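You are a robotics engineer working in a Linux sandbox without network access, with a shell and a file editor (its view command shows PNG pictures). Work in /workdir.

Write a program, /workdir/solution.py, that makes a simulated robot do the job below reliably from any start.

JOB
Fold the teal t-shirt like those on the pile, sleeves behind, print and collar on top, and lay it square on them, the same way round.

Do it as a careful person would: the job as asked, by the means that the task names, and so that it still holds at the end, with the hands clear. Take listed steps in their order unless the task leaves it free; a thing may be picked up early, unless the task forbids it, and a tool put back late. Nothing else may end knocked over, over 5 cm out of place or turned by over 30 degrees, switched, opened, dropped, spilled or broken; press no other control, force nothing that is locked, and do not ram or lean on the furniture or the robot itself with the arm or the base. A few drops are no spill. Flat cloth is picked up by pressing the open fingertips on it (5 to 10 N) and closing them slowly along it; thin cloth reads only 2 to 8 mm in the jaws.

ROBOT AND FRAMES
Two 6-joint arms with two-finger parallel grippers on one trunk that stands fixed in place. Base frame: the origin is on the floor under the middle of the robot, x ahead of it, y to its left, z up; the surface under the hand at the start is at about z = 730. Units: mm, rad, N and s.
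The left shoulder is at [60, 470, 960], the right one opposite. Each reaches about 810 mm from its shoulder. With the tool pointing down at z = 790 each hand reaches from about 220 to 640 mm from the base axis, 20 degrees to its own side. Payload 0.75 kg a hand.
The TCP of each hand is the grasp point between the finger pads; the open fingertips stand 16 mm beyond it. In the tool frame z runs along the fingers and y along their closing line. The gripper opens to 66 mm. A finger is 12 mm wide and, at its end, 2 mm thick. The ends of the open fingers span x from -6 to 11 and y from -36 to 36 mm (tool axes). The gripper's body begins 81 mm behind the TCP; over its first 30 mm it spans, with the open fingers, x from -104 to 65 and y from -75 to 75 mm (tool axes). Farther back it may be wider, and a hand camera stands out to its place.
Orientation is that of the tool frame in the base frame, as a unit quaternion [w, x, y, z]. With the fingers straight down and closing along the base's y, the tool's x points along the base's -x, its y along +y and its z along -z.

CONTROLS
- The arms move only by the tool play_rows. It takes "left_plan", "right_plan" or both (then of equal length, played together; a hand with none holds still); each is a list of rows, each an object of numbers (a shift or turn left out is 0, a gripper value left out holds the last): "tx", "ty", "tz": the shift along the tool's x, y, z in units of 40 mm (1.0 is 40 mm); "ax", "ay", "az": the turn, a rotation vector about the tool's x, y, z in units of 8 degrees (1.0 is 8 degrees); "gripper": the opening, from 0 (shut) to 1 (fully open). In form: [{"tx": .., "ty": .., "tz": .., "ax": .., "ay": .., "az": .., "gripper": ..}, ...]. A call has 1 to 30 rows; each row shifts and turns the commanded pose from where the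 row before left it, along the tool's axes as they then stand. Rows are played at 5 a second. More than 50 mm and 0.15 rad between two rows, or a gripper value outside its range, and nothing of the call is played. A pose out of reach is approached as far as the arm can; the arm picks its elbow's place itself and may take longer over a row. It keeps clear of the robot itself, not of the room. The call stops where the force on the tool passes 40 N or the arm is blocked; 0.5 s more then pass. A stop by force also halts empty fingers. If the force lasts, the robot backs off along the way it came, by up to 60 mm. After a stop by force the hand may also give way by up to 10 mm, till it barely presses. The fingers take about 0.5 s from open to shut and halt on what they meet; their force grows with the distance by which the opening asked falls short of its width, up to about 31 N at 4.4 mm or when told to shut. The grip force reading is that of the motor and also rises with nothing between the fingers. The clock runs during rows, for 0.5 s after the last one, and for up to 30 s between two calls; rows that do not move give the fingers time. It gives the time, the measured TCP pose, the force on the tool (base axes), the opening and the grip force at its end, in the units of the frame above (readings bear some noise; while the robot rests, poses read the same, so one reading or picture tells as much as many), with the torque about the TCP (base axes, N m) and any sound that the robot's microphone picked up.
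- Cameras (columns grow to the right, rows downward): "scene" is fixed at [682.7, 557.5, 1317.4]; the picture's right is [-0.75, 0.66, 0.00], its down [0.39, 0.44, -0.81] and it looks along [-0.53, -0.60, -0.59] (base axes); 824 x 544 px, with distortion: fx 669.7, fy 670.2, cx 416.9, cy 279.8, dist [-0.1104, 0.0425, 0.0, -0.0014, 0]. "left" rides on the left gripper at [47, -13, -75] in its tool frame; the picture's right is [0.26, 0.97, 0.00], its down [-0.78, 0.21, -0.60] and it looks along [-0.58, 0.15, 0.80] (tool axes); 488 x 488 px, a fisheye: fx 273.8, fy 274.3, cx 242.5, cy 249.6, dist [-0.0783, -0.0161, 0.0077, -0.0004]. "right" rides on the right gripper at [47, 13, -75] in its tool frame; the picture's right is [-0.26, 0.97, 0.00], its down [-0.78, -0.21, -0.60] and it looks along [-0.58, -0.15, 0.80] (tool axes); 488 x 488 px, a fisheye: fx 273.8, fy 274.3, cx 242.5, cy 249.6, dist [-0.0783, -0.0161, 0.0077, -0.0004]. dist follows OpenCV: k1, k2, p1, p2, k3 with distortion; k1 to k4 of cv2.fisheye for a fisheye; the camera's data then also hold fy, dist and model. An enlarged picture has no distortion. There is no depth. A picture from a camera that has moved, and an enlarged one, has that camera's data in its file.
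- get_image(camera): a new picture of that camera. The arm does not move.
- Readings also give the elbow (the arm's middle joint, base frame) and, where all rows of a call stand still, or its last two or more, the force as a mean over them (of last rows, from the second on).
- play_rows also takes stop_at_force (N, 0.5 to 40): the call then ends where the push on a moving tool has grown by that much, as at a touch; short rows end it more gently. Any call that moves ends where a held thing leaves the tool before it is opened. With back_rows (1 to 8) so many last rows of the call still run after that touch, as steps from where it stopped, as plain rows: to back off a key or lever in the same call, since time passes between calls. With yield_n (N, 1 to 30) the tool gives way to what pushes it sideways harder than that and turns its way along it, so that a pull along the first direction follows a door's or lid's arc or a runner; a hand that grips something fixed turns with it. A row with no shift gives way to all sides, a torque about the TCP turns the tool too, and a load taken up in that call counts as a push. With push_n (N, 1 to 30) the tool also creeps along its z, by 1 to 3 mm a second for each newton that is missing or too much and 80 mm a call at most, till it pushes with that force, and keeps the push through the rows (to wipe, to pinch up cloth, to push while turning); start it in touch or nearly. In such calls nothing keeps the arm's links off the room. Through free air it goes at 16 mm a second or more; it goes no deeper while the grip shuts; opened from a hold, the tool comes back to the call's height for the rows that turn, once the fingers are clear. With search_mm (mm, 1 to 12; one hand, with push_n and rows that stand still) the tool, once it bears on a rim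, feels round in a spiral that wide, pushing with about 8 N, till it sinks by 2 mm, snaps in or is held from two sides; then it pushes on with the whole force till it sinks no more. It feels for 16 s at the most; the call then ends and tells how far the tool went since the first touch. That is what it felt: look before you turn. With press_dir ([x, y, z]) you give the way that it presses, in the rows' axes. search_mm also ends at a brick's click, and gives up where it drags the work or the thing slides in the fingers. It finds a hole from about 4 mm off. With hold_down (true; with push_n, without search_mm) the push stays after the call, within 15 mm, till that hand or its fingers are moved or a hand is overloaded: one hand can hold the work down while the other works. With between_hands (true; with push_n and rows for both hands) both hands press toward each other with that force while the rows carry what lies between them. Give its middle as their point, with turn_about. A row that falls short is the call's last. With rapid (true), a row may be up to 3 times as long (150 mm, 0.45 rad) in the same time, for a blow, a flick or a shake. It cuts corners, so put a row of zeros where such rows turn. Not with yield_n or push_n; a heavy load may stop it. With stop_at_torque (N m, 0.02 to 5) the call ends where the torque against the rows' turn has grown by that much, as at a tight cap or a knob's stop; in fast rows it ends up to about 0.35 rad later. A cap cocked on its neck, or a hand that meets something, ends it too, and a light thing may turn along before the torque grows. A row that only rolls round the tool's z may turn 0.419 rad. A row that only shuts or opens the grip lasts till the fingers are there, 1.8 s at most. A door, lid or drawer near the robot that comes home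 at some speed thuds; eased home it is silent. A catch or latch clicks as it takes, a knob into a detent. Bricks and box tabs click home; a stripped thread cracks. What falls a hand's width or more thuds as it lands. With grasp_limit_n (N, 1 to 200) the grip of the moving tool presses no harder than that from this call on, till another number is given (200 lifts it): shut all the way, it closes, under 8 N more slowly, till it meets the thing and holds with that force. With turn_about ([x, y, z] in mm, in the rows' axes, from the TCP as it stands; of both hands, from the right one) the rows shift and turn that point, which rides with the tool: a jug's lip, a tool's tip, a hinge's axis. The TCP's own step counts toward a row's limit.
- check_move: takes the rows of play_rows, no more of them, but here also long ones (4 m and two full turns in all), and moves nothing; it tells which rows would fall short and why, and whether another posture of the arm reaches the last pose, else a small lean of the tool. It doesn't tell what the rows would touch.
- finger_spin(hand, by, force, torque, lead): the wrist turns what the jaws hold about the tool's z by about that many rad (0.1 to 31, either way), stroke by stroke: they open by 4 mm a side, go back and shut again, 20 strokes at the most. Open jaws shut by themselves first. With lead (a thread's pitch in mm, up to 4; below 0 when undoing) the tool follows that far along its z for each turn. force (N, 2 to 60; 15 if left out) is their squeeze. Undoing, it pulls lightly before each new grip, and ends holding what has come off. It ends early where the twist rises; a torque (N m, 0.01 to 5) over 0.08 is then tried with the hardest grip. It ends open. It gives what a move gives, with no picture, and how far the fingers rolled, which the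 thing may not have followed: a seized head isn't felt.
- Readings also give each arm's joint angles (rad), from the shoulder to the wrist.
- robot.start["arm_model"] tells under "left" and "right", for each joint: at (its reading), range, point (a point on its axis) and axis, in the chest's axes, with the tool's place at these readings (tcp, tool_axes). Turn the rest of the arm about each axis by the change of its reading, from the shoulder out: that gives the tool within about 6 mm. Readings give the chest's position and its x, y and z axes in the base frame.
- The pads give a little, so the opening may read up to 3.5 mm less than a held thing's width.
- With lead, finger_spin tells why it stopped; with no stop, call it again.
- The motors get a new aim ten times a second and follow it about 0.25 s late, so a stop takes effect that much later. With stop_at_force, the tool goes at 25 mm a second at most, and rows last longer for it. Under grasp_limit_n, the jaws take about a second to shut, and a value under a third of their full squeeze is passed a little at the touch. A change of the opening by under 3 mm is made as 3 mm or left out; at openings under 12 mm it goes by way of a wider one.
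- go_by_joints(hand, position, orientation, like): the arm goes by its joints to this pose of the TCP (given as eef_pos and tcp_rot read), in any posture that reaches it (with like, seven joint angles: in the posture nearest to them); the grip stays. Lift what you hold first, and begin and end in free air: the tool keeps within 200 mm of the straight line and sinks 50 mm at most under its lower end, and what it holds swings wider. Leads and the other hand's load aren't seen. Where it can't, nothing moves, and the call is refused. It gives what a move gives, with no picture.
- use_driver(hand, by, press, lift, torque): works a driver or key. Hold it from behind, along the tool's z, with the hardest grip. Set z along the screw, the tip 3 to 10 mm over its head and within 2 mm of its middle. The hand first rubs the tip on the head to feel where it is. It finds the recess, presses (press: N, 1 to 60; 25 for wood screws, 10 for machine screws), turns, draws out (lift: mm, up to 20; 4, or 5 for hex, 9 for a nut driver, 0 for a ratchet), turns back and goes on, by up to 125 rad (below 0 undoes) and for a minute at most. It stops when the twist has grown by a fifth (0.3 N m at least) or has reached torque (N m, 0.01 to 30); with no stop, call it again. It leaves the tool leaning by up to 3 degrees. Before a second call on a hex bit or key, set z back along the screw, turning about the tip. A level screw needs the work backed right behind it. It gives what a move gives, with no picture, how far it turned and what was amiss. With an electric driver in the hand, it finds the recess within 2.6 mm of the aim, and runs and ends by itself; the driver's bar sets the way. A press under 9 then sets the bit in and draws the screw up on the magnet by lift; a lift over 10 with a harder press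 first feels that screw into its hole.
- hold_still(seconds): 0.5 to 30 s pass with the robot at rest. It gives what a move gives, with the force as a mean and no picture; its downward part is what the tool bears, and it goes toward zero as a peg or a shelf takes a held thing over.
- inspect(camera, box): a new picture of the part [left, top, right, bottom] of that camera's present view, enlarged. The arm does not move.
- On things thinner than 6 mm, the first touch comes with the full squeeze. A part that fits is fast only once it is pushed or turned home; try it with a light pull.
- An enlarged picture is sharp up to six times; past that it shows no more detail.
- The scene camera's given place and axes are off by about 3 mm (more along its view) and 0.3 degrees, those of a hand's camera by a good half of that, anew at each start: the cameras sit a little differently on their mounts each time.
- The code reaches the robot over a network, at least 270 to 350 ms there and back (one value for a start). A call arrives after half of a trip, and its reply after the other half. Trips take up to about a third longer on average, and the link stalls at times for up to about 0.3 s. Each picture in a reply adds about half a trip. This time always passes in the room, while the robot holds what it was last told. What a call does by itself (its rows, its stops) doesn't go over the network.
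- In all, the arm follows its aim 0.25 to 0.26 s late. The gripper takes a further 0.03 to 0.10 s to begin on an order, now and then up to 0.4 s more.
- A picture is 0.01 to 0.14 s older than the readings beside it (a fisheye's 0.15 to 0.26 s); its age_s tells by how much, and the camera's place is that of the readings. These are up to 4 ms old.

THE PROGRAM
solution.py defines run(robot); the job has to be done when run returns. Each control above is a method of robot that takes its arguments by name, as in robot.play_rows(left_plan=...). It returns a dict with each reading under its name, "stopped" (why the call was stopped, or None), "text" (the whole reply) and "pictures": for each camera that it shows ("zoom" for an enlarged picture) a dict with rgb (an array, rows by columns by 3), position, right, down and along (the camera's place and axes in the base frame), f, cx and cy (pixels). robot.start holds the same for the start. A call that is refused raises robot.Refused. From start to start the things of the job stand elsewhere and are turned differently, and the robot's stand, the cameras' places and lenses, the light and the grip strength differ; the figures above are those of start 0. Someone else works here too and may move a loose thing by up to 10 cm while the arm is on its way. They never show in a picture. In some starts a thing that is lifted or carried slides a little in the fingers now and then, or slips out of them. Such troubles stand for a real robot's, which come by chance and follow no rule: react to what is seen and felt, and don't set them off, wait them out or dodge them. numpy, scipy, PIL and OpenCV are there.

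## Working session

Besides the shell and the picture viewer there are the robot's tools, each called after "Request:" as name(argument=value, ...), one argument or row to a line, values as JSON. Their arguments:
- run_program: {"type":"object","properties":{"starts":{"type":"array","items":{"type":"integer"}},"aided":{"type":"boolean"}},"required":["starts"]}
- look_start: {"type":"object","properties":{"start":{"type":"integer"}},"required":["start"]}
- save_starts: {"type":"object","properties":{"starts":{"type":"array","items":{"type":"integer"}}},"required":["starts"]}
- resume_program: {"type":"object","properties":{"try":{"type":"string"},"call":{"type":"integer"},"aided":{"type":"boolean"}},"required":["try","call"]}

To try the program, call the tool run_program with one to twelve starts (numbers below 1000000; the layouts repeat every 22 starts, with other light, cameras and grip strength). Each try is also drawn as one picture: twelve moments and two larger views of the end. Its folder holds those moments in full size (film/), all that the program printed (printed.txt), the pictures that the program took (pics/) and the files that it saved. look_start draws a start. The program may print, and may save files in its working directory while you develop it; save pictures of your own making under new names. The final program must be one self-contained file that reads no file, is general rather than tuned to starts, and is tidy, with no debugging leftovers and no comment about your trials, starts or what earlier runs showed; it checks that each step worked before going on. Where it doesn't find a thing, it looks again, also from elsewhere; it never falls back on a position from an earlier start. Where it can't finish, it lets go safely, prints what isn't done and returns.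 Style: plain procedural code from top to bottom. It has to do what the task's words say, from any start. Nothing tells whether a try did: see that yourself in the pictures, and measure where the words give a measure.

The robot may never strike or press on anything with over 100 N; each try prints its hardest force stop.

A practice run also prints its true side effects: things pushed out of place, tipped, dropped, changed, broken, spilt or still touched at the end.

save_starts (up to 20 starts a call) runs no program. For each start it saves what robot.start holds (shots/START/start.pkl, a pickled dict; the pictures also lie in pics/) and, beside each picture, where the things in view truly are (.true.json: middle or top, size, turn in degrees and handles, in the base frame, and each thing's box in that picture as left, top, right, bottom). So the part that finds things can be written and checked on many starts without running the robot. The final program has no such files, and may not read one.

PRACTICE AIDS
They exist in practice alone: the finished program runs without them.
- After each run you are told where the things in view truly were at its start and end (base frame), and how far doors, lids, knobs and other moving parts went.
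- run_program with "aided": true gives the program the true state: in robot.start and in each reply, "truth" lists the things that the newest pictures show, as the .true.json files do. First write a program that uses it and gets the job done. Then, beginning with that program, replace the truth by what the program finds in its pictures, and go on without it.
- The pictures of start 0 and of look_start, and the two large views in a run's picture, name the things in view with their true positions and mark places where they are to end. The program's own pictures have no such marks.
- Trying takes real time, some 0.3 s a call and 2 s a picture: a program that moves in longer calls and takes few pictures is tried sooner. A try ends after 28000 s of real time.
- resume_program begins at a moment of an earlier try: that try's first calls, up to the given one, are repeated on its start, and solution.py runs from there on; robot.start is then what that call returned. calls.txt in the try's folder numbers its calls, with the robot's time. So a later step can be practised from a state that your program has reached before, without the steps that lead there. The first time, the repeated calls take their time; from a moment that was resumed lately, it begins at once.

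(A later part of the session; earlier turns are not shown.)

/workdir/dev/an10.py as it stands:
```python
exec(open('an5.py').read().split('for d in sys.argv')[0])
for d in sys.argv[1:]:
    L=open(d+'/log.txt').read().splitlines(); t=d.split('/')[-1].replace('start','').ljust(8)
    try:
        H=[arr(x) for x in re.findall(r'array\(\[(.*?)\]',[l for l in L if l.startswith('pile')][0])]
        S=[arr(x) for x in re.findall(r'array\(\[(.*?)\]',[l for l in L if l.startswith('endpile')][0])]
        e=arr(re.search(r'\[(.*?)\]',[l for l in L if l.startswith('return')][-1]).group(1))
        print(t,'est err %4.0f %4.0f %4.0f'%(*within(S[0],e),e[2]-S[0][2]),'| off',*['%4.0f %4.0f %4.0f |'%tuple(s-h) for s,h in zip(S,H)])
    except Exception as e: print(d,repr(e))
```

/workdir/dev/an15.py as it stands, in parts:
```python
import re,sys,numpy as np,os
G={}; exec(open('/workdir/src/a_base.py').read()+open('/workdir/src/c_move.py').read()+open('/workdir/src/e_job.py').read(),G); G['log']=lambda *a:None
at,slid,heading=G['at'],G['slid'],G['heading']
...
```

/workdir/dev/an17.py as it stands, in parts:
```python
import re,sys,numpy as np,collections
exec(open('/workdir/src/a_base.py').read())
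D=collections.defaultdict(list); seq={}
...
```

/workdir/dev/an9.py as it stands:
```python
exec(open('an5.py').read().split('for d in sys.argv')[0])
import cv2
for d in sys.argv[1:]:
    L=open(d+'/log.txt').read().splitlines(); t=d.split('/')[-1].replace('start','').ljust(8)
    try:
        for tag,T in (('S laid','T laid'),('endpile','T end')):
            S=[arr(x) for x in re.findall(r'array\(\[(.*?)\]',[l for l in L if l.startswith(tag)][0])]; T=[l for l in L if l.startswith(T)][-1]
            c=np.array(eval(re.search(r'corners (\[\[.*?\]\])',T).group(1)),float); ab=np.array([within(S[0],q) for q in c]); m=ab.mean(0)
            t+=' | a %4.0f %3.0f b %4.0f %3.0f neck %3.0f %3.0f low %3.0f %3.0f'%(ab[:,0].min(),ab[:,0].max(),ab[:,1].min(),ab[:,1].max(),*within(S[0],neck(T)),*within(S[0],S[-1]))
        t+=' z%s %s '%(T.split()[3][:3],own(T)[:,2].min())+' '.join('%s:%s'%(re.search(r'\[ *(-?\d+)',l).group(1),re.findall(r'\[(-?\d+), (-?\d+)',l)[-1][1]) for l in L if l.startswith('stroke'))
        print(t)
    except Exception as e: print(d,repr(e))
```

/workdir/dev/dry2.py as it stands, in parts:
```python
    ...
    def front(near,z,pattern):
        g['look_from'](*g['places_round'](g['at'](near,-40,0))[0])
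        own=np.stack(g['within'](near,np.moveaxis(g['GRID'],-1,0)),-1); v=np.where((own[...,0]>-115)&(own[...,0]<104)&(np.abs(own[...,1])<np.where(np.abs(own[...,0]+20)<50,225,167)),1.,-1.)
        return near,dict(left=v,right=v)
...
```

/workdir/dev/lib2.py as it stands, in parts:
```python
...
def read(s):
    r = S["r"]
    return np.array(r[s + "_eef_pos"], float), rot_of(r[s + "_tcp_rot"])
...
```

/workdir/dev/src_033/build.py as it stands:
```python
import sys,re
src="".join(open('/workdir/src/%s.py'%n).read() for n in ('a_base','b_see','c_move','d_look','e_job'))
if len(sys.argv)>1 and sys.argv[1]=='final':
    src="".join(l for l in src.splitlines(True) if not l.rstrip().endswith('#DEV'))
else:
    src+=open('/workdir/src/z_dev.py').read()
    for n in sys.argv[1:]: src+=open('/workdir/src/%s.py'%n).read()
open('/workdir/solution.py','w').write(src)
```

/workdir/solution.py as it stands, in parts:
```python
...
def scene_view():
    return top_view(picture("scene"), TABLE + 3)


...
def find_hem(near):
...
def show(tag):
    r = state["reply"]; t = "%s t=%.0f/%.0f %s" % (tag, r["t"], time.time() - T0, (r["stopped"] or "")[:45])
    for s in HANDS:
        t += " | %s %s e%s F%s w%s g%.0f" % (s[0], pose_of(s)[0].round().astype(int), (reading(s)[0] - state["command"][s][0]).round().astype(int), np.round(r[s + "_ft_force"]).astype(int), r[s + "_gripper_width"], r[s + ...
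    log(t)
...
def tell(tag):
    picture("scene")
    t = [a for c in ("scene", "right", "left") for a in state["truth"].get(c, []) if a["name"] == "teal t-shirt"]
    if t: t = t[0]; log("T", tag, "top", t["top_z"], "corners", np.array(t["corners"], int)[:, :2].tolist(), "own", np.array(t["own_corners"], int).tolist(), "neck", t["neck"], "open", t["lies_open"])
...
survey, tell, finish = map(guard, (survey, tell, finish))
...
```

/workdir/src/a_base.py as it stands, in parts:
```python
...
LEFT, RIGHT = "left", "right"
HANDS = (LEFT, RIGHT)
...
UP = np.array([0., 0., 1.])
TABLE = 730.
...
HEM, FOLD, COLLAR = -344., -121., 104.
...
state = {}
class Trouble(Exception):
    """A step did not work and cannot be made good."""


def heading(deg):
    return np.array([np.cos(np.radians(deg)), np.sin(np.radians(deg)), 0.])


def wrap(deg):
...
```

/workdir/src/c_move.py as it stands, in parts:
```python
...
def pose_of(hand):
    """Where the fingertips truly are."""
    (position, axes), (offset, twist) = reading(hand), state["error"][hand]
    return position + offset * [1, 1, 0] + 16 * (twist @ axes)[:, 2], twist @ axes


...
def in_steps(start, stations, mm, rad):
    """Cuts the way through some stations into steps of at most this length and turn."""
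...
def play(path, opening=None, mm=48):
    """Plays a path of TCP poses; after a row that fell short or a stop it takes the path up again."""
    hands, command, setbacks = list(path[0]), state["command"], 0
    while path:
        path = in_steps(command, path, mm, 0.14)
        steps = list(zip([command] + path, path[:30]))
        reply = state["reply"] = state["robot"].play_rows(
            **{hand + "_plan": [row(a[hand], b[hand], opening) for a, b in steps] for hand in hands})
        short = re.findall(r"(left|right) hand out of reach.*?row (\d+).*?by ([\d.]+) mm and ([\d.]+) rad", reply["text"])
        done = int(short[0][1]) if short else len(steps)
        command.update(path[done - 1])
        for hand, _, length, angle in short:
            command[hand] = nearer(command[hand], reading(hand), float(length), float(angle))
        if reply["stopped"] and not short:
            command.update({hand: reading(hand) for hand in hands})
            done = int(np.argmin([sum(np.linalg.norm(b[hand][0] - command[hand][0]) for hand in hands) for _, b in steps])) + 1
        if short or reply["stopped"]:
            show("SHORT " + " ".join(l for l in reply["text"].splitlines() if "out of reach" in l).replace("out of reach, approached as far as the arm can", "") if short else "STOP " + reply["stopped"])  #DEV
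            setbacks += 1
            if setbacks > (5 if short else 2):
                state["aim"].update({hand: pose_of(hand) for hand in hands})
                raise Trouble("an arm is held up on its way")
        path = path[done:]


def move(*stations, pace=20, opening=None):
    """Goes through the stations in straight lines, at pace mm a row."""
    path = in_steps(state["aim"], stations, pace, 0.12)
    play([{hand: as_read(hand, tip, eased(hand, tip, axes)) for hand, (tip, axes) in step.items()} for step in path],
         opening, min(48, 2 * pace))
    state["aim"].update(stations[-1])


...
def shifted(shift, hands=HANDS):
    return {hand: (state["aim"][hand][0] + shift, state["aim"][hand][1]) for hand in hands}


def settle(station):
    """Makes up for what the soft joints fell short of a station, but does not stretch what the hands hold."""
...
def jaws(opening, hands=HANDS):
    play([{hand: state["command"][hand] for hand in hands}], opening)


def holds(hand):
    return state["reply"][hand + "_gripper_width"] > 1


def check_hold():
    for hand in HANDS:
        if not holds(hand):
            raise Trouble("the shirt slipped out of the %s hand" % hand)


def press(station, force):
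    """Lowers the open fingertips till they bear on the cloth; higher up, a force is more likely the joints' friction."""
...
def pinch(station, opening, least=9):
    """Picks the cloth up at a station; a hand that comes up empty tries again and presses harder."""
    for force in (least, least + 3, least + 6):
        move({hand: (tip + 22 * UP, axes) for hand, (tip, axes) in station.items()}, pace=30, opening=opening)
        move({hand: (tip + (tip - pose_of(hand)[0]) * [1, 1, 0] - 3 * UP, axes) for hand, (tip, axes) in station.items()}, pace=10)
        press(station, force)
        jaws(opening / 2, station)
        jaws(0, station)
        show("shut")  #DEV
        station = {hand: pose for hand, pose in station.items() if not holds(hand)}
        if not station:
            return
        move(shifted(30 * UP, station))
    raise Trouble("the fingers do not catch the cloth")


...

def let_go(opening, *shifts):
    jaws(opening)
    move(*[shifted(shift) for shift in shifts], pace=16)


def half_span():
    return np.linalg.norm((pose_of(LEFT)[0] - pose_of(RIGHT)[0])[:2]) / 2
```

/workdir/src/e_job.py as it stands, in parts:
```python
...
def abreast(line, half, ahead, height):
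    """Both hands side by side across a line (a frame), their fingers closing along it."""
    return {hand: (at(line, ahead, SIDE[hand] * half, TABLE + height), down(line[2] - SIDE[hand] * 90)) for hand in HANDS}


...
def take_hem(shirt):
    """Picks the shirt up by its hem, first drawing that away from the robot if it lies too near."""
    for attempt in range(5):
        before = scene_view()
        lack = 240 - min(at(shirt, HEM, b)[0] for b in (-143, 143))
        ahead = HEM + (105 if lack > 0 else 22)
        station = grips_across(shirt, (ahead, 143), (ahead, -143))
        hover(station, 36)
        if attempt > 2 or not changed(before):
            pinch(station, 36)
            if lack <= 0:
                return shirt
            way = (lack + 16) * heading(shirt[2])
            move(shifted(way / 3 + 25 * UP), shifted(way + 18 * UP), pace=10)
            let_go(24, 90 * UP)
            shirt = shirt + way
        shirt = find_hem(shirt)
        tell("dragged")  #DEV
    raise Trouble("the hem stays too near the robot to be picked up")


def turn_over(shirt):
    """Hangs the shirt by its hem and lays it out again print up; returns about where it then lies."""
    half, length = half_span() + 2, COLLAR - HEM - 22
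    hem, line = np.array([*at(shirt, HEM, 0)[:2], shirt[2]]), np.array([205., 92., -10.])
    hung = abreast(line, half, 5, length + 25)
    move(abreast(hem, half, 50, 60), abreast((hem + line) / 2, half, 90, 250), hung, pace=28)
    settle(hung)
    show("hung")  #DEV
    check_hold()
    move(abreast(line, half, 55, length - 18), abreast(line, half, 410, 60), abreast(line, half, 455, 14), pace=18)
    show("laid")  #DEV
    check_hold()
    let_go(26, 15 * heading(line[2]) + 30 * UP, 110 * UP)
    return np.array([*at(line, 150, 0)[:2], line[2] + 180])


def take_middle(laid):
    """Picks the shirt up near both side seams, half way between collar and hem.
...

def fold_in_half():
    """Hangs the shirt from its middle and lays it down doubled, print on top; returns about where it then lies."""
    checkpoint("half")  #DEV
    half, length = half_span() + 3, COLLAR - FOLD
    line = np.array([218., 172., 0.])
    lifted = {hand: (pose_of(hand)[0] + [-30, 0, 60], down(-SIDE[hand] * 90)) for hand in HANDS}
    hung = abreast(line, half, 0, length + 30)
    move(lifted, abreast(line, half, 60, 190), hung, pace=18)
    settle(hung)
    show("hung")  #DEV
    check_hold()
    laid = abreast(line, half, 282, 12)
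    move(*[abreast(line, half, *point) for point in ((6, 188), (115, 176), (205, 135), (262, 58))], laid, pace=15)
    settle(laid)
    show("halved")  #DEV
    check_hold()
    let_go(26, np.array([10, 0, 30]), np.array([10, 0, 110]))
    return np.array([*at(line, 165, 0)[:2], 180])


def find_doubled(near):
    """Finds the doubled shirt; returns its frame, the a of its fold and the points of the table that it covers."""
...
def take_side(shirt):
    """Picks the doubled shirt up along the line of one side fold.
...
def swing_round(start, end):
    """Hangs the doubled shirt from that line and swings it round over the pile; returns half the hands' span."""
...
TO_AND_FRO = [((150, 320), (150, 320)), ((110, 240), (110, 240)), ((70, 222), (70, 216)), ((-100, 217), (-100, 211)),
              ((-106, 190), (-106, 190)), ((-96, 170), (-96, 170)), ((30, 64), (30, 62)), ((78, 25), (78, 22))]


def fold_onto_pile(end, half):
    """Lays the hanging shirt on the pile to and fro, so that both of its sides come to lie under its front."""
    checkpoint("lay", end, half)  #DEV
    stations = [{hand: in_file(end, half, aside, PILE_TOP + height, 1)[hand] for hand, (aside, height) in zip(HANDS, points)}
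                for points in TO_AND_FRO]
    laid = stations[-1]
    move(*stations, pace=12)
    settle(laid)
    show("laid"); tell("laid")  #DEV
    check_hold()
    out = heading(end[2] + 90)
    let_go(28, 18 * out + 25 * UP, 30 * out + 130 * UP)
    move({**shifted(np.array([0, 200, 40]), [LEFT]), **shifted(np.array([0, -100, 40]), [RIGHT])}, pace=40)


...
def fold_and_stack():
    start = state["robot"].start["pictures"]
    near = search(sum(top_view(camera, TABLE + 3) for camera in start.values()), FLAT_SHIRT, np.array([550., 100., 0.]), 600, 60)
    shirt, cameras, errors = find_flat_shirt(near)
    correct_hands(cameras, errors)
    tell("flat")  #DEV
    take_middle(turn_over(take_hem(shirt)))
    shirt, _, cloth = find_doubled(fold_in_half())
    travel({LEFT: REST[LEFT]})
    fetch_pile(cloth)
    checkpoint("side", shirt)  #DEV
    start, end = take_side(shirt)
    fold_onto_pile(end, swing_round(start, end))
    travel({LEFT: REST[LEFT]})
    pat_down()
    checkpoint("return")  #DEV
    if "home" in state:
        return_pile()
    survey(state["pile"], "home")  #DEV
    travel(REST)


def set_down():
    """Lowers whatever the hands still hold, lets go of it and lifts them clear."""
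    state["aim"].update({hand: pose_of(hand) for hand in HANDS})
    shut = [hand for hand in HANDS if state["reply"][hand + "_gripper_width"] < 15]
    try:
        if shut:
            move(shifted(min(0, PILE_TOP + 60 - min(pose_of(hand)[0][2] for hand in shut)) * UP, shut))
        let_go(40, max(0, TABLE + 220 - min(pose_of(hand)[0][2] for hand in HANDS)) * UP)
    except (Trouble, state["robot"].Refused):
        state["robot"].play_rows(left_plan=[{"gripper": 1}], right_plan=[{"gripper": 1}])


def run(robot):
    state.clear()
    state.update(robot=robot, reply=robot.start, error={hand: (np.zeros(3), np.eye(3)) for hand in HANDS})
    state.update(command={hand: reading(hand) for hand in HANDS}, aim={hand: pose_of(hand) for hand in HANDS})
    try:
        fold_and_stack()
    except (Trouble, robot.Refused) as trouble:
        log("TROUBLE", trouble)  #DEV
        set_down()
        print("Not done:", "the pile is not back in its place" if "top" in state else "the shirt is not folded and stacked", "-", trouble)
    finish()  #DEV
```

View /workdir/pics/m.png

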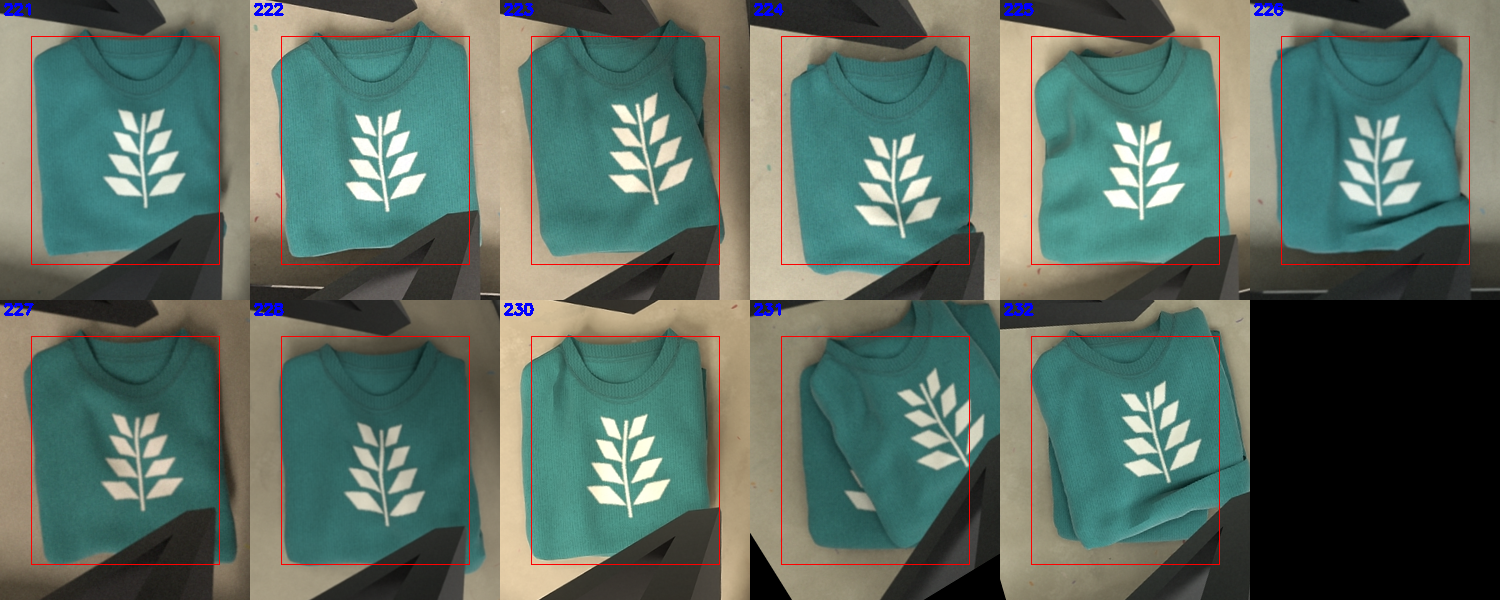

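```bash
cd /workdir/src; cp -r /workdir/src /workdir/dev/src_043; python3 - <<'E'
s=open('a_base.py').read()
s=s.replace('''    """A step did not work and cannot be made good."""

''','''    """A step did not work and cannot be made good."""


class Slip(Trouble):
    """A hand has lost the shirt that both were carrying."""

''')
open('a_base.py','w').write(s)

s=open('c_move.py').read()
s=s.replace('''    """Plays a path of TCP poses; after a row that fell short or a stop it takes the path up again."""
''','''    """Plays a path of TCP poses; after a row that fell short or a stop it takes the path up again.

    While the shirt is carried, it notes the way and checks that both hands still hold.
    """
''')
s=s.replace('''        if short or reply["stopped"]:
            show(''','''        if "trail" in state:
            state["trail"] += path[:done]
            if not all(holds(hand) for hand in HANDS):
                show("SLIP")  #DEV
                raise Slip("the shirt keeps slipping out of the fingers")
        if short or reply["stopped"]:
            show(''')
s=s.replace('''def check_hold():
    for hand in HANDS:
        if not holds(hand):
            raise Trouble("the shirt slipped out of the %s hand" % hand)


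''','')
s=s.replace('''        jaws(opening / 2, station)
        jaws(0, station)
        show("shut")  #DEV
        station = {hand: pose for hand, pose in station.items() if not holds(hand)}
        if not station:
            return
''','''        for width in (opening / 2, 0, 0):
            jaws(width, station)
        show("shut")  #DEV
        station = {hand: pose for hand, pose in station.items() if not holds(hand)}
        if not station:
            state["trail"] = []
            return
''')
s=s.replace('''def let_go(opening, *shifts):
    jaws(opening)
    move(*[shifted(shift) for shift in shifts], pace=16)
''','''def let_go(opening, *shifts):
    state.pop("trail", None)
    jaws(opening)
    move(*[shifted(shift) for shift in shifts], pace=16)


def persist(step, shirt):
    """Does a step that carries the shirt; after a slip it lays the shirt back the way it came and begins anew."""
    while True:
        try:
            return step(shirt)
        except Slip:
            state["slips"] += 1
            play([station for station in reversed(state.pop("trail")) if station[LEFT][0][2] > TABLE + 24])
            state["aim"].update({hand: pose_of(hand) for hand in HANDS})
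            let_go(30, 100 * UP)
            if state["slips"] > 3:
                raise
''')
s=s.replace('''    hands, command, setbacks = list(path[0]), state["command"], 0
    while path:
        path = in_steps(command, path, mm, 0.14)
''','''    command, setbacks = state["command"], 0
    while path:
        hands, path = list(path[0]), in_steps(command, path, mm, 0.14)
''')
open('c_move.py','w').write(s)

s=open('e_job.py').read()
s=s.replace("    check_hold()\n","")
s=s.replace('''    for attempt in range(5):
        before = scene_view()
''','''    for attempt in range(5):
        if attempt or state["slips"]:
            shirt = find_hem(shirt)
            tell("dragged")  #DEV
        before = scene_view()
''')
s=s.replace('''        shirt = find_hem(shirt)
        tell("dragged")  #DEV
    raise''','''    raise''')
s=s.replace('''    half, length = half_span() + 2, COLLAR - HEM - 22
''','''    shirt = take_hem(shirt)
    half, length = half_span() + 2, COLLAR - HEM - 22
''')
s=s.replace('''def fold_in_half():
    """Hangs the shirt from its middle and lays it down doubled, print on top; returns about where it then lies."""
''','''def fold_in_half(laid):
    """Hangs the shirt from its middle and lays it down doubled, print on top; returns about where it then lies."""
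    take_middle(laid)
''')
s=s.replace('''    laid = abreast(line, half, 282, 12)
    move(*[abreast(line, half, *point) for point in ((6, 188), (115, 176), (205, 135), (262, 58))], laid, pace=15)
    settle(laid)
''','''    last = abreast(line, half, 282, 12)
    move(*[abreast(line, half, *point) for point in ((6, 188), (115, 176), (205, 135), (262, 58))], last, pace=15)
    settle(last)
''')
s=s.replace('''def fold_onto_pile(end, half):
    """Lays the hanging shirt on the pile to and fro, so that both of its sides come to lie under its front."""
''','''def fold_onto_pile(shirt):
    """Hangs the doubled shirt and lays it on the pile to and fro, so that both sides come to lie under its front.

    The first stroke is long and low: trailing over the pile, the lower side and its sleeve are drawn straight.
    """
    start, end = take_side(shirt)
    half = swing_round(start, end)
''')
s=s.replace("((78, 25), (78, 22))]","((78, 30), (78, 22))]").replace("    move(*stations, pace=12)\n","    move(*stations, pace=16)\n")
s=s.replace('''    take_middle(turn_over(take_hem(shirt)))
    shirt, _, cloth = find_doubled(fold_in_half())
''','''    laid = persist(turn_over, shirt)
    shirt, _, cloth = find_doubled(persist(fold_in_half, laid))
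''')
s=s.replace('''    start, end = take_side(shirt)
    fold_onto_pile(end, swing_round(start, end))
    travel''','''    persist(fold_onto_pile, shirt)
    travel''')
s=s.replace('''    state["aim"].update({hand: pose_of(hand) for hand in HANDS})
    shut =''','''    state.pop("trail", None)
    state["aim"].update({hand: pose_of(hand) for hand in HANDS})
    shut =''')
s=s.replace("state.update(robot=robot, reply=robot.start, error","state.update(robot=robot, reply=robot.start, slips=0, error")
open('e_job.py','w').write(s)
E
python3 build.py; python3 -m pyflakes /workdir/solution.py 2>/dev/null | head; sed -n '/^def take_hem/,/^def take_middle/p' e_job.py; cat ../dev/dry2.py | head -40
```

```text
def take_hem(shirt):
    """Picks the shirt up by its hem, first drawing that away from the robot if it lies too near."""
    for attempt in range(5):
        if attempt or state["slips"]:
            shirt = find_hem(shirt)
            tell("dragged")  #DEV
        before = scene_view()
        lack = 240 - min(at(shirt, HEM, b)[0] for b in (-143, 143))
        ahead = HEM + (105 if lack > 0 else 22)
        station = grips_across(shirt, (ahead, 143), (ahead, -143))
        hover(station, 36)
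        if attempt > 2 or not changed(before):
            pinch(station, 36)
            if lack <= 0:
                return shirt
            way = (lack + 16) * heading(shirt[2])
            move(shifted(way / 3 + 25 * UP), shifted(way + 18 * UP), pace=10)
            let_go(24, 90 * UP)
            shirt = shirt + way
    raise Trouble("the hem stays too near the robot to be picked up")


def turn_over(shirt):
    """Hangs the shirt by its hem and lays it out again print up; returns about where it then lies."""
    shirt = take_hem(shirt)
    half, length = half_span() + 2, COLLAR - HEM - 22
    hem, line = np.array([*at(shirt, HEM, 0)[:2], shirt[2]]), np.array([205., 92., -10.])
    hung = abreast(line, half, 5, length + 25)
    move(abreast(hem, half, 50, 60), abreast((hem + line) / 2, half, 90, 250), hung, pace=28)
    settle(hung)
    show("hung")  #DEV
    move(abreast(line, half, 55, length - 18), abreast(line, half, 410, 60), abreast(line, half, 455, 14), pace=18)
    show("laid")  #DEV
    let_go(26, 15 * heading(line[2]) + 30 * UP, 110 * UP)
    return np.array([*at(line, 150, 0)[:2], line[2] + 180])


def take_middle(laid):
# kinematic dry run of solution.py with mocked seeing; tracks joints by IK
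import sys,pickle,numpy as np,json,os,time
from scipy.spatial.transform import Rotation as Rot
sys.path.insert(0,'/workdir/dev')
from tv import tf,tp
D='/tmp/dry'+sys.argv[1]; os.makedirs(D,exist_ok=True); os.chdir(D)
src=open('/workdir/solution.py').read()
def mkfk(m,chest):
    J=m['at']; P=np.array(m['point'],float)+chest; A=np.array(m['axis'],float); A/=np.linalg.norm(A,axis=1)[:,None]+1e-12; q0=np.array(m['at']); rng=np.array(m['range'])
    free=rng[:,1]-rng[:,0]>0.1
    def fk(q):
        R=np.eye(3); t=np.zeros(3); ax=[];pt=[]; Ms=Rot.from_rotvec(A*(q-q0)[:,None]).as_matrix()
        for i in range(len(J)):
            ax.append(R@A[i]); pt.append(R@P[i]+t); t=t+R@(P[i]-Ms[i]@P[i]); R=R@Ms[i]
        p=R@(np.array(m['tcp'])+chest)+t; Q=R@np.array(m['tool_axes']).T
        return p,Q,np.vstack([np.cross(ax,p-np.array(pt)).T,200*np.array(ax).T])*free
    return fk,q0.copy(),rng
ls=np.linspace
BOX=np.array([(x,y,z) for X,Y,Z in ((ls(-104,-30,6),ls(-28,28,5),ls(-95,-135,4)),(ls(-30,30,4),ls(-75,75,9),(-75,-90,-105)),((45,65),(-25,0,25),(-70,-90)),((-35,0,35),(-35,0,35),(-130,-160,-200))) for x in X for y in Y for z in Z],float)
def in_fn(n):
    f=sys._getframe()
    while f:
        if f.f_code.co_name==n: return True
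        f=f.f_back
for st in sys.argv[1:]:
    open('log.txt','w'); st=int(st)
    d=pickle.load(open(f'/workdir/shots/{st}/start.pkl','rb'))
    g={}; exec(src,g); n=[0]; K={s:mkfk(d['arm_model'][s],np.array(d['chest position'])) for s in('left','right')}; Qs={s:K[s][1] for s in K}; warn={}
    def note(k,v):
        f=sys._getframe(); names=[]
        while f: names.append(f.f_code.co_name); f=f.f_back
        nm=[x for x in names if x in('take_hem','take_side','take_middle','turn_over','fold_in_half','fold_onto_pile','fetch_pile','pat_down','return_pile','find_pile','look_from')][:1]
        k=(k,*nm); warn[k]=max(warn.get(k,-1e9),round(v))
    cur={}
    class R:
        Refused=KeyError
        start=d
        def play_rows(self,**k):
            r=dict(d,text=''); m=max(len(k.get(s+'_plan',[])) for s in K); assert 1<=m<=30
            for i in range(m):
```

Request:
run_program(
  starts=[242,243,244,245,246,247,248,249,250,251,252,263],
  aided=true,
)

```text
start 242: the program ran to its end; ended at 340 s after 191 calls; force stops 0; side effects: none; picture: runs/044_start242/film.png
truly, at the start (base frame, mm): teal t-shirt middle [442.0, 136.0, 732.0], its own corners (two of the hem, then the upper outer ends) [[184.0, 13.0, 732.0], [244.0, 341.0, 732.0], [600.0, 364.0, 733.0], [510.0, -133.0, 733.0]], the middle of its top edge [642.0, 100.0, 732.0], 100% lying open; folded teal t-shirt middle [444.0, -310.0, 761.0], turned -88.0 degrees; folded teal t-shirt middle [455.0, -317.0, 740.0], turned -91.0 degrees
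truly, at the end (base frame, mm): teal t-shirt middle [434.0, -313.0, 782.0], its own corners (two of the hem, then the upper outer ends) [[513.0, -230.0, 773.0], [514.0, -313.0, 775.0], [458.0, -256.0, 773.0], [465.0, -310.0, 777.0]], the middle of its top edge [550.0, -308.0, 773.0], 31% lying open; folded teal t-shirt middle [449.0, -316.0, 761.0], turned -81.0 degrees; folded teal t-shirt middle [460.0, -307.0, 740.0], turned -85.0 degrees

start 243: the program ran to its end; ended at 341 s after 189 calls; force stops 0; side effects: none; picture: runs/044_start243/film.png
truly, at the start (base frame, mm): teal t-shirt middle [442.0, 139.0, 732.0], its own corners (two of the hem, then the upper outer ends) [[248.0, -70.0, 732.0], [182.0, 257.0, 732.0], [504.0, 409.0, 733.0], [604.0, -85.0, 733.0]], the middle of its top edge [641.0, 179.0, 732.0], 100% lying open; folded teal t-shirt middle [386.0, -346.0, 761.0], turned -75.0 degrees; folded teal t-shirt middle [400.0, -345.0, 740.0], turned -78.0 degrees
truly, at the end (base frame, mm): teal t-shirt middle [381.0, -332.0, 782.0], its own corners (two of the hem, then the upper outer ends) [[460.0, -288.0, 773.0], [453.0, -322.0, 775.0], [397.0, -265.0, 773.0], [423.0, -353.0, 784.0]], the middle of its top edge [502.0, -320.0, 773.0], 29% lying open; folded teal t-shirt middle [395.0, -337.0, 761.0], turned -76.0 degrees; folded teal t-shirt middle [412.0, -331.0, 740.0], turned -79.0 degrees

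start 244: the program ran to its end; ended at 294 s after 180 calls; force stops 0; side effects: none; picture: runs/044_start244/film.png
truly, at the start (base frame, mm): teal t-shirt middle [415.0, 166.0, 732.0], its own corners (two of the hem, then the upper outer ends) [[188.0, -7.0, 732.0], [179.0, 326.0, 732.0], [523.0, 422.0, 733.0], [537.0, -83.0, 733.0]], the middle of its top edge [618.0, 172.0, 732.0], 100% lying open; folded teal t-shirt middle [310.0, -302.0, 761.0], turned -85.0 degrees; folded teal t-shirt middle [324.0, -307.0, 740.0], turned -88.0 degrees
truly, at the end (base frame, mm): teal t-shirt middle [319.0, -299.0, 782.0], its own corners (two of the hem, then the upper outer ends) [[422.0, -264.0, 773.0], [388.0, -299.0, 773.0], [345.0, -245.0, 773.0], [341.0, -333.0, 781.0]], the middle of its top edge [435.0, -309.0, 773.0], 29% lying open; folded teal t-shirt middle [329.0, -304.0, 761.0], turned -92.0 degrees; folded teal t-shirt middle [346.0, -309.0, 740.0], turned -93.0 degrees; mixing dish middle [372.0, -750.0, 928.0], turned 0.0 degrees

start 245: the program ran to its end; ended at 356 s after 217 calls; force stops 0; side effects: none; picture: runs/044_start245/film.png
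truly, at the start (base frame, mm): teal t-shirt middle [459.0, 137.0, 732.0], its own corners (two of the hem, then the upper outer ends) [[206.0, 5.0, 732.0], [254.0, 335.0, 732.0], [609.0, 371.0, 733.0], [537.0, -129.0, 733.0]], the middle of its top edge [660.0, 108.0, 732.0], 100% lying open; folded teal t-shirt middle [484.0, -367.0, 761.0], turned -97.0 degrees; folded teal t-shirt middle [493.0, -382.0, 740.0], turned -100.0 degrees
truly, at the end (base frame, mm): teal t-shirt middle [467.0, -380.0, 784.0], its own corners (two of the hem, then the upper outer ends) [[556.0, -359.0, 773.0], [538.0, -402.0, 776.0], [508.0, -319.0, 773.0], [492.0, -414.0, 785.0]], the middle of its top edge [581.0, -402.0, 773.0], 26% lying open; folded teal t-shirt middle [478.0, -383.0, 761.0], turned -97.0 degrees; folded teal t-shirt middle [481.0, -384.0, 740.0], turned -95.0 degrees; mixing dish middle [372.0, -750.0, 928.0], turned 0.0 degrees

start 246: the program ran to its end; ended at 311 s after 181 calls; force stops 0; side effects: none; picture: runs/044_start246/film.png
truly, at the start (base frame, mm): teal t-shirt middle [499.0, 109.0, 732.0], its own corners (two of the hem, then the upper outer ends) [[295.0, -90.0, 732.0], [245.0, 239.0, 732.0], [575.0, 376.0, 733.0], [650.0, -123.0, 733.0]], the middle of its top edge [700.0, 139.0, 732.0], 100% lying open; folded teal t-shirt middle [479.0, -287.0, 761.0], turned -88.0 degrees; folded teal t-shirt middle [490.0, -294.0, 740.0], turned -91.0 degrees
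truly, at the end (base frame, mm): teal t-shirt middle [475.0, -288.0, 782.0], its own corners (two of the hem, then the upper outer ends) [[563.0, -235.0, 773.0], [556.0, -268.0, 773.0], [501.0, -213.0, 773.0], [509.0, -317.0, 781.0]], the middle of its top edge [588.0, -286.0, 773.0], 27% lying open; folded teal t-shirt middle [479.0, -291.0, 761.0], turned -85.0 degrees; folded teal t-shirt middle [483.0, -286.0, 740.0], turned -83.0 degrees

start 247: the program ran to its end; ended at 312 s after 181 calls; force stops 0; side effects: none; picture: runs/044_start247/film.png
truly, at the start (base frame, mm): teal t-shirt middle [450.0, 81.0, 732.0], its own corners (two of the hem, then the upper outer ends) [[196.0, -49.0, 732.0], [246.0, 281.0, 732.0], [602.0, 313.0, 733.0], [525.0, -186.0, 733.0]], the middle of its top edge [651.0, 50.0, 732.0], 100% lying open; folded teal t-shirt middle [332.0, -309.0, 761.0], turned -104.0 degrees; folded teal t-shirt middle [339.0, -321.0, 740.0], turned -107.0 degrees
truly, at the end (base frame, mm): teal t-shirt middle [334.0, -295.0, 783.0], its own corners (two of the hem, then the upper outer ends) [[434.0, -283.0, 773.0], [410.0, -313.0, 773.0], [373.0, -241.0, 773.0], [362.0, -332.0, 783.0]], the middle of its top edge [444.0, -321.0, 773.0], 28% lying open; folded teal t-shirt middle [349.0, -302.0, 761.0], turned -100.0 degrees; folded teal t-shirt middle [360.0, -315.0, 740.0], turned -100.0 degrees

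start 248: the program ran to its end; ended at 329 s after 194 calls; force stops 0; side effects: none; picture: runs/044_start248/film.png
truly, at the start (base frame, mm): teal t-shirt middle [485.0, 154.0, 732.0], its own corners (two of the hem, then the upper outer ends) [[214.0, 64.0, 732.0], [313.0, 382.0, 732.0], [670.0, 361.0, 733.0], [519.0, -121.0, 733.0]], the middle of its top edge [678.0, 94.0, 732.0], 100% lying open; folded teal t-shirt middle [320.0, -328.0, 761.0], turned -83.0 degrees; folded teal t-shirt middle [333.0, -330.0, 740.0], turned -85.0 degrees
truly, at the end (base frame, mm): teal t-shirt middle [306.0, -337.0, 782.0], its own corners (two of the hem, then the upper outer ends) [[384.0, -247.0, 773.0], [370.0, -314.0, 773.0], [317.0, -278.0, 773.0], [346.0, -346.0, 781.0]], the middle of its top edge [419.0, -307.0, 773.0], 30% lying open; folded teal t-shirt middle [323.0, -333.0, 761.0], turned -70.0 degrees; folded teal t-shirt middle [330.0, -333.0, 740.0], turned -74.0 degrees

start 249: the program ran to its end; ended at 339 s after 193 calls; force stops 0; side effects: none; picture: runs/044_start249/film.png
truly, at the start (base frame, mm): teal t-shirt middle [437.0, 138.0, 732.0], its own corners (two of the hem, then the upper outer ends) [[201.0, -23.0, 732.0], [210.0, 310.0, 732.0], [559.0, 387.0, 733.0], [545.0, -117.0, 733.0]], the middle of its top edge [640.0, 133.0, 732.0], 100% lying open; folded teal t-shirt middle [404.0, -375.0, 761.0], turned -82.0 degrees; folded teal t-shirt middle [418.0, -377.0, 740.0], turned -85.0 degrees
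truly, at the end (base frame, mm): teal t-shirt middle [374.0, -391.0, 782.0], its own corners (two of the hem, then the upper outer ends) [[464.0, -330.0, 773.0], [435.0, -375.0, 778.0], [390.0, -322.0, 773.0], [409.0, -410.0, 781.0]], the middle of its top edge [496.0, -399.0, 773.0], 29% lying open; folded teal t-shirt middle [385.0, -392.0, 761.0], turned -82.0 degrees; folded teal t-shirt middle [398.0, -388.0, 740.0], turned -81.0 degrees; mixing dish middle [372.0, -750.0, 928.0], turned 0.0 degrees
truly, parts that move: top sink counter drawer slides from 0 (shut) to 475 (open) mm: 0 at the start, 0 to 0 on the way, 0 at the end; second sink counter drawer slides from 0 (shut) to 475 (open) mm: 0 at the start, 0 to 0 on the way, 0 at the end

start 250: the program ran to its end; ended at 364 s after 216 calls; force stops 0; side effects: none; picture: runs/044_start250/film.png
truly, at the start (base frame, mm): teal t-shirt middle [465.0, 134.0, 732.0], its own corners (two of the hem, then the upper outer ends) [[277.0, -80.0, 732.0], [202.0, 244.0, 732.0], [520.0, 406.0, 733.0], [634.0, -85.0, 733.0]], the middle of its top edge [662.0, 180.0, 732.0], 100% lying open; folded teal t-shirt middle [506.0, -344.0, 761.0], turned -119.0 degrees
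truly, at the end (base frame, mm): teal t-shirt middle [506.0, -329.0, 782.0], its own corners (two of the hem, then the upper outer ends) [[634.0, -330.0, 775.0], [582.0, -348.0, 773.0], [558.0, -282.0, 773.0], [521.0, -369.0, 781.0]], the middle of its top edge [600.0, -385.0, 776.0], 29% lying open; folded teal t-shirt middle [512.0, -344.0, 761.0], turned -116.0 degrees; folded teal t-shirt middle [517.0, -343.0, 740.0], turned -117.0 degrees; mixing dish middle [372.0, -750.0, 928.0], turned 0.0 degrees
truly, parts that move: spray bottle trigger turns from 0 (shut) to 20 (open) degrees: -0 at the start, -0 to -0 on the way, -0 at the end; top sink counter drawer slides from 0 (shut) to 475 (open) mm: 0 at the start, 0 to 0 on the way, 0 at the end

start 251: the program ran to its end; ended at 327 s after 190 calls; force stops 0; side effects: none; picture: runs/044_start251/film.png
truly, at the start (base frame, mm): teal t-shirt middle [475.0, 129.0, 732.0], its own corners (two of the hem, then the upper outer ends) [[267.0, -67.0, 732.0], [224.0, 264.0, 732.0], [556.0, 394.0, 733.0], [622.0, -106.0, 733.0]], the middle of its top edge [676.0, 155.0, 732.0], 100% lying open; folded teal t-shirt middle [436.0, -325.0, 761.0], turned -78.0 degrees; folded teal t-shirt middle [450.0, -324.0, 740.0], turned -81.0 degrees
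truly, at the end (base frame, mm): teal t-shirt middle [415.0, -310.0, 784.0], its own corners (two of the hem, then the upper outer ends) [[492.0, -244.0, 773.0], [488.0, -301.0, 778.0], [434.0, -251.0, 773.0], [425.0, -324.0, 792.0]], the middle of its top edge [536.0, -292.0, 773.0], 28% lying open; folded teal t-shirt middle [436.0, -312.0, 761.0], turned -79.0 degrees; folded teal t-shirt middle [447.0, -307.0, 740.0], turned -81.0 degrees; mixing dish middle [422.0, -750.0, 928.0], turned 0.0 degrees
truly, parts that move: top sink counter drawer slides from 0 (shut) to 475 (open) mm: 0 at the start, 0 to 0 on the way, 0 at the end; second sink counter drawer slides from 0 (shut) to 475 (open) mm: 0 at the start, 0 to 0 on the way, 0 at the end

start 252: the program ran to its end; ended at 345 s after 190 calls; force stops 0; side effects: none; picture: runs/044_start252/film.png
truly, at the start (base frame, mm): teal t-shirt middle [472.0, 117.0, 732.0], its own corners (two of the hem, then the upper outer ends) [[283.0, -97.0, 732.0], [209.0, 228.0, 732.0], [527.0, 389.0, 733.0], [640.0, -103.0, 733.0]], the middle of its top edge [670.0, 163.0, 732.0], 100% lying open; folded teal t-shirt middle [468.0, -322.0, 761.0], turned -71.0 degrees; folded teal t-shirt middle [481.0, -323.0, 740.0], turned -74.0 degrees
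truly, at the end (base frame, mm): teal t-shirt middle [439.0, -328.0, 782.0], its own corners (two of the hem, then the upper outer ends) [[515.0, -229.0, 773.0], [490.0, -279.0, 773.0], [451.0, -260.0, 773.0], [474.0, -339.0, 785.0]], the middle of its top edge [548.0, -297.0, 776.0], 29% lying open; folded teal t-shirt middle [453.0, -326.0, 761.0], turned -66.0 degrees; folded teal t-shirt middle [463.0, -327.0, 740.0], turned -70.0 degrees; mixing dish middle [372.0, -750.0, 928.0], turned 0.0 degrees
truly, parts that move: top sink counter drawer slides from 0 (shut) to 475 (open) mm: 0 at the start, 0 to 0 on the way, 0 at the end; spray bottle trigger turns from 0 (shut) to 20 (open) degrees: -0 at the start, -0 to -0 on the way, -0 at the end; second sink counter drawer slides from 0 (shut) to 475 (open) mm: 0 at the start, 0 to 0 on the way, 0 at the end

start 263: the program ran to its end; ended at 397 s after 213 calls; force stops 0; side effects: none; picture: runs/044_start263/film.png
truly, at the start (base frame, mm): teal t-shirt middle [498.0, 131.0, 732.0], its own corners (two of the hem, then the upper outer ends) [[273.0, -43.0, 732.0], [261.0, 290.0, 732.0], [604.0, 387.0, 733.0], [622.0, -117.0, 733.0]], the middle of its top edge [701.0, 138.0, 732.0], 100% lying open; folded teal t-shirt middle [532.0, -352.0, 761.0], turned -97.0 degrees; folded teal t-shirt middle [541.0, -367.0, 740.0], turned -100.0 degrees
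truly, at the end (base frame, mm): teal t-shirt middle [515.0, -350.0, 782.0], its own corners (two of the hem, then the upper outer ends) [[610.0, -315.0, 773.0], [573.0, -343.0, 776.0], [552.0, -290.0, 773.0], [547.0, -380.0, 783.0]], the middle of its top edge [631.0, -383.0, 773.0], 29% lying open; folded teal t-shirt middle [528.0, -357.0, 761.0], turned -97.0 degrees; folded teal t-shirt middle [530.0, -363.0, 740.0], turned -100.0 degrees; mixing dish middle [422.0, -750.0, 928.0], turned 0.0 degrees
truly, parts that move: top sink counter drawer slides from 0 (shut) to 475 (open) mm: 0 at the start, 0 to 0 on the way, 0 at the end; second sink counter drawer slides from 0 (shut) to 475 (open) mm: 0 at the start, 0 to 0 on the way, 0 at the end; spray bottle trigger turns from 0 (shut) to 20 (open) degrees: -0 at the start, -0 to -0 on the way, -0 at the end
```

```bash
cd /workdir/dev; python3 an9.py ../runs/044_*; python3 an11.py ../runs/044_*; python3 an10.py ../runs/044_*; K=-1 N=6 python3 top.py ../runs/044_*
```

```text
044_242  | a -122  97 b  -91 107 neck  99  -4 low  17 -20 | a -120 100 b  -95 107 neck 101  -8 low  12   7 z803 773.0 -90:26 -90:26
044_243  | a -110  99 b  -87 100 neck 106  -7 low  13 -26 | a -109 101 b  -89  95 neck 108  -9 low  18   2 z806 773.0 -90:17 -90:26
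044_244  | a -116  96 b  -94  94 neck 106  -4 low  10 -26 | a -114  98 b  -92  95 neck 106  -1 low  17  -4 z804 773.0 -90:20
044_245  | a -118  99 b  -83  95 neck 102  -1 low  18 -24 | a -105 100 b  -88  90 neck 105  -6 low   3  -1 z807 773.0 -90:14 -90:26 0:5
044_246  | a -112 115 b  -86 101 neck 108  -1 low  16 -25 | a -111 116 b  -88  98 neck 109  -5 low   4   5 z800 773.0 -90:17 0:5
044_247  | a -119  92 b  -92  99 neck  97  -3 low   6 -24 | a -119  92 b  -91  96 neck  97  -2 low  13 -11 z805 773.0 -90:17
044_248  | a -114  91 b  -97  99 neck 101  -7 low   7 -26 | a -115  91 b  -98 100 neck  99  -8 low   7  -2 z802 773.0 -90:23 180:-20
044_249  | a -122 104 b  -92  98 neck 108 -23 low  12 -25 | a -121 105 b  -93  92 neck 109 -22 low  13   2 z804 773.0 -90:20 -90:26
044_250  | a -121 106 b  -79 103 neck  97   2 low  19 -28 | a -119 105 b  -79  99 neck  97   2 low   4   3 z800 773.0 -90:14 -90:20 0:26
044_251  | a -119 116 b  -85  98 neck 100   3 low  15 -19 | a -121 118 b  -92  96 neck 102   1 low  12   3 z810 773.0 -90:26 -90:26
044_252  | a -114  97 b  -85  97 neck  98  -7 low  13 -24 | a -116  97 b  -90  93 neck  99 -12 low   9  -5 z803 773.0 -90:20 -90:26
044_263  | a -122 100 b  -90 108 neck 103 -10 low  22 -25 | a -120 102 b  -92 106 neck 105 -13 low   3  -6 z804 773.0 -90:17 -90:23 0:17 -90:17
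run      | doubled: foldA    foldB     hemA      hemB      slvB    neck | w     | hands L  R        | laid nearA farA nearB farB hemA hemB slvB neck | pat nearB farB | print
044_242 | -102  155 -106 -163   69  166   77 -139    3 -177    4 |  -93   87   61   72 |  -86  -88 | -122   99   80  107 -112  -88   97  -91 |   77   74   63   -2   17   62   99   -4 |    2  -12    0
044_243 | -115  162 -113 -164   56  173   77 -138  -26 -197   -0 |  -95   85   62   73 |  -68  -85 | -106  100   93   98 -110  -80   99  -87 |   73   35   59    2   20   72  106   -7 |    5  -11   -2
044_244 |  -87  185 -104 -159   77  156   80 -163   45 -160    1 |  -88   80   65   69 |  -79  -89 | -108   92   95   94 -116  -81   96  -94 |   93   42   59    6   14   59  106   -4 |   16  -14    0
044_245 | -106  160  -72 -202   74  169   71 -120    3 -171    4 |  -90   89   65   78 |  -78  -79 | -118   84   83   95  -95  -83   99  -80 |   73   40   61   -7   20   73  102   -1 |    5  -14    4
044_246 | -108  158  -98 -163   77  141   83 -159   46 -159    2 |  -93   83   67   77 |  -81  -76 | -112   83   85  101  -99  -86  115  -82 |   88   51   77   18   28   78  108   -1 |   14  -15    5
044_247 |  -98  161 -111 -161   70  168   74 -125  -18 -184    3 |  -96   89   67   77 |  -72  -85 | -104   95   77   99 -119  -81   92  -92 |   81   34   62   -1   14   64   97   -3 |    1   -7   -1
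044_248 | -109  158  -75 -202   74  155   73 -163   -6 -181    1 |  -96   86   67   78 |  -81  -88 | -110   98   91   99 -114  -87   90  -97 |   90   63   52    4   15   56  101   -7 |    3   -7    0
044_249 | -110  158 -106 -157   72  166   76 -155  -18 -168    5 |  -91   85   66   77 |  -73  -88 |  -96   98   96   89 -122  -81  104  -92 |   88   50   52   10   15   69  108  -23 |   10  -20   -3
044_250 |  -90  161  -66 -203   76  131   85 -168   14 -182    7 |  -89   88   69   80 |  -65  -73 | -103  103  106  101 -121  -72   95  -79 |  105   72   64   28   17   79   97    2 |   -1   -3    0
044_251 | -102  156 -106 -165   74  162   79 -108    3 -201    3 |  -94   90   70   79 |  -83  -38 | -119   95   73   98 -108  -85  116  -43 |   69   58   52    3    9   64  100    3 |    0   -3    6
044_252 |  -89  155 -100 -166   95  149   89 -163  -10 -215    2 |  -89   86   71   79 |  -79  -76 | -113   91   96   97 -114  -84   97  -85 |   95   69   53   33   24   65   98   -7 |    2   -7    2
044_263 | -114  149 -104 -167   67  159   81 -151  -11 -199    0 |  -96   85   66   73 |  -65  -82 | -107  108   86  101 -122  -74  100  -90 |   78   56   43   23   17   75  103  -10 |    9  -13   -3
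mean      -102  160  -97 -173   73  158   79 -146    2 -183    3  -93   86   66   76  -76  -79 -110   95   88   98 -113  -82  100  -84   84   54   58   10   17   68  102   -5    6  -10    1
sd           9    8   16   17    9   12    5   19   22   17    2    3    3    3    3    7   13    7    7    9    4    8    5    8   14   10   14    8   12    5    7    4    6    5    5    3
044_242  est err    5   -8   -1 | off    5   -6    7 |    5   10    6 |
044_243  est err   -2   -3    0 | off    9    9   -1 |   12   14   -1 |
044_244  est err    3   -9    1 | off   19   -2   -7 |   22   -2   -5 |
044_245  est err   -8   -1   -1 | off   -6  -16    0 |  -12   -2    5 |
044_246  est err   -0   -1    1 | off    0   -4    3 |   -7    8    8 |
044_247  est err   -5    7    0 | off   17    7    4 |   21    6    7 |
044_248  est err   -3   -4    1 | off    3   -5   13 |   -3   -3   11 |
044_249  est err   -0  -10    2 | off  -19  -17    0 |  -20  -11    4 |
044_250  est err   -1   -4    2 | off    6    0    3 |    7    8    4 |
044_251  est err    0    4    0 | off    0   13   -1 |   -3   17    0 |
044_252  est err    2   -3   -1 | off  -15   -4    5 |  -18   -4    4 |
044_263  est err   -3   -6    1 | off   -4   -5    0 |  -11    4    0 |
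```

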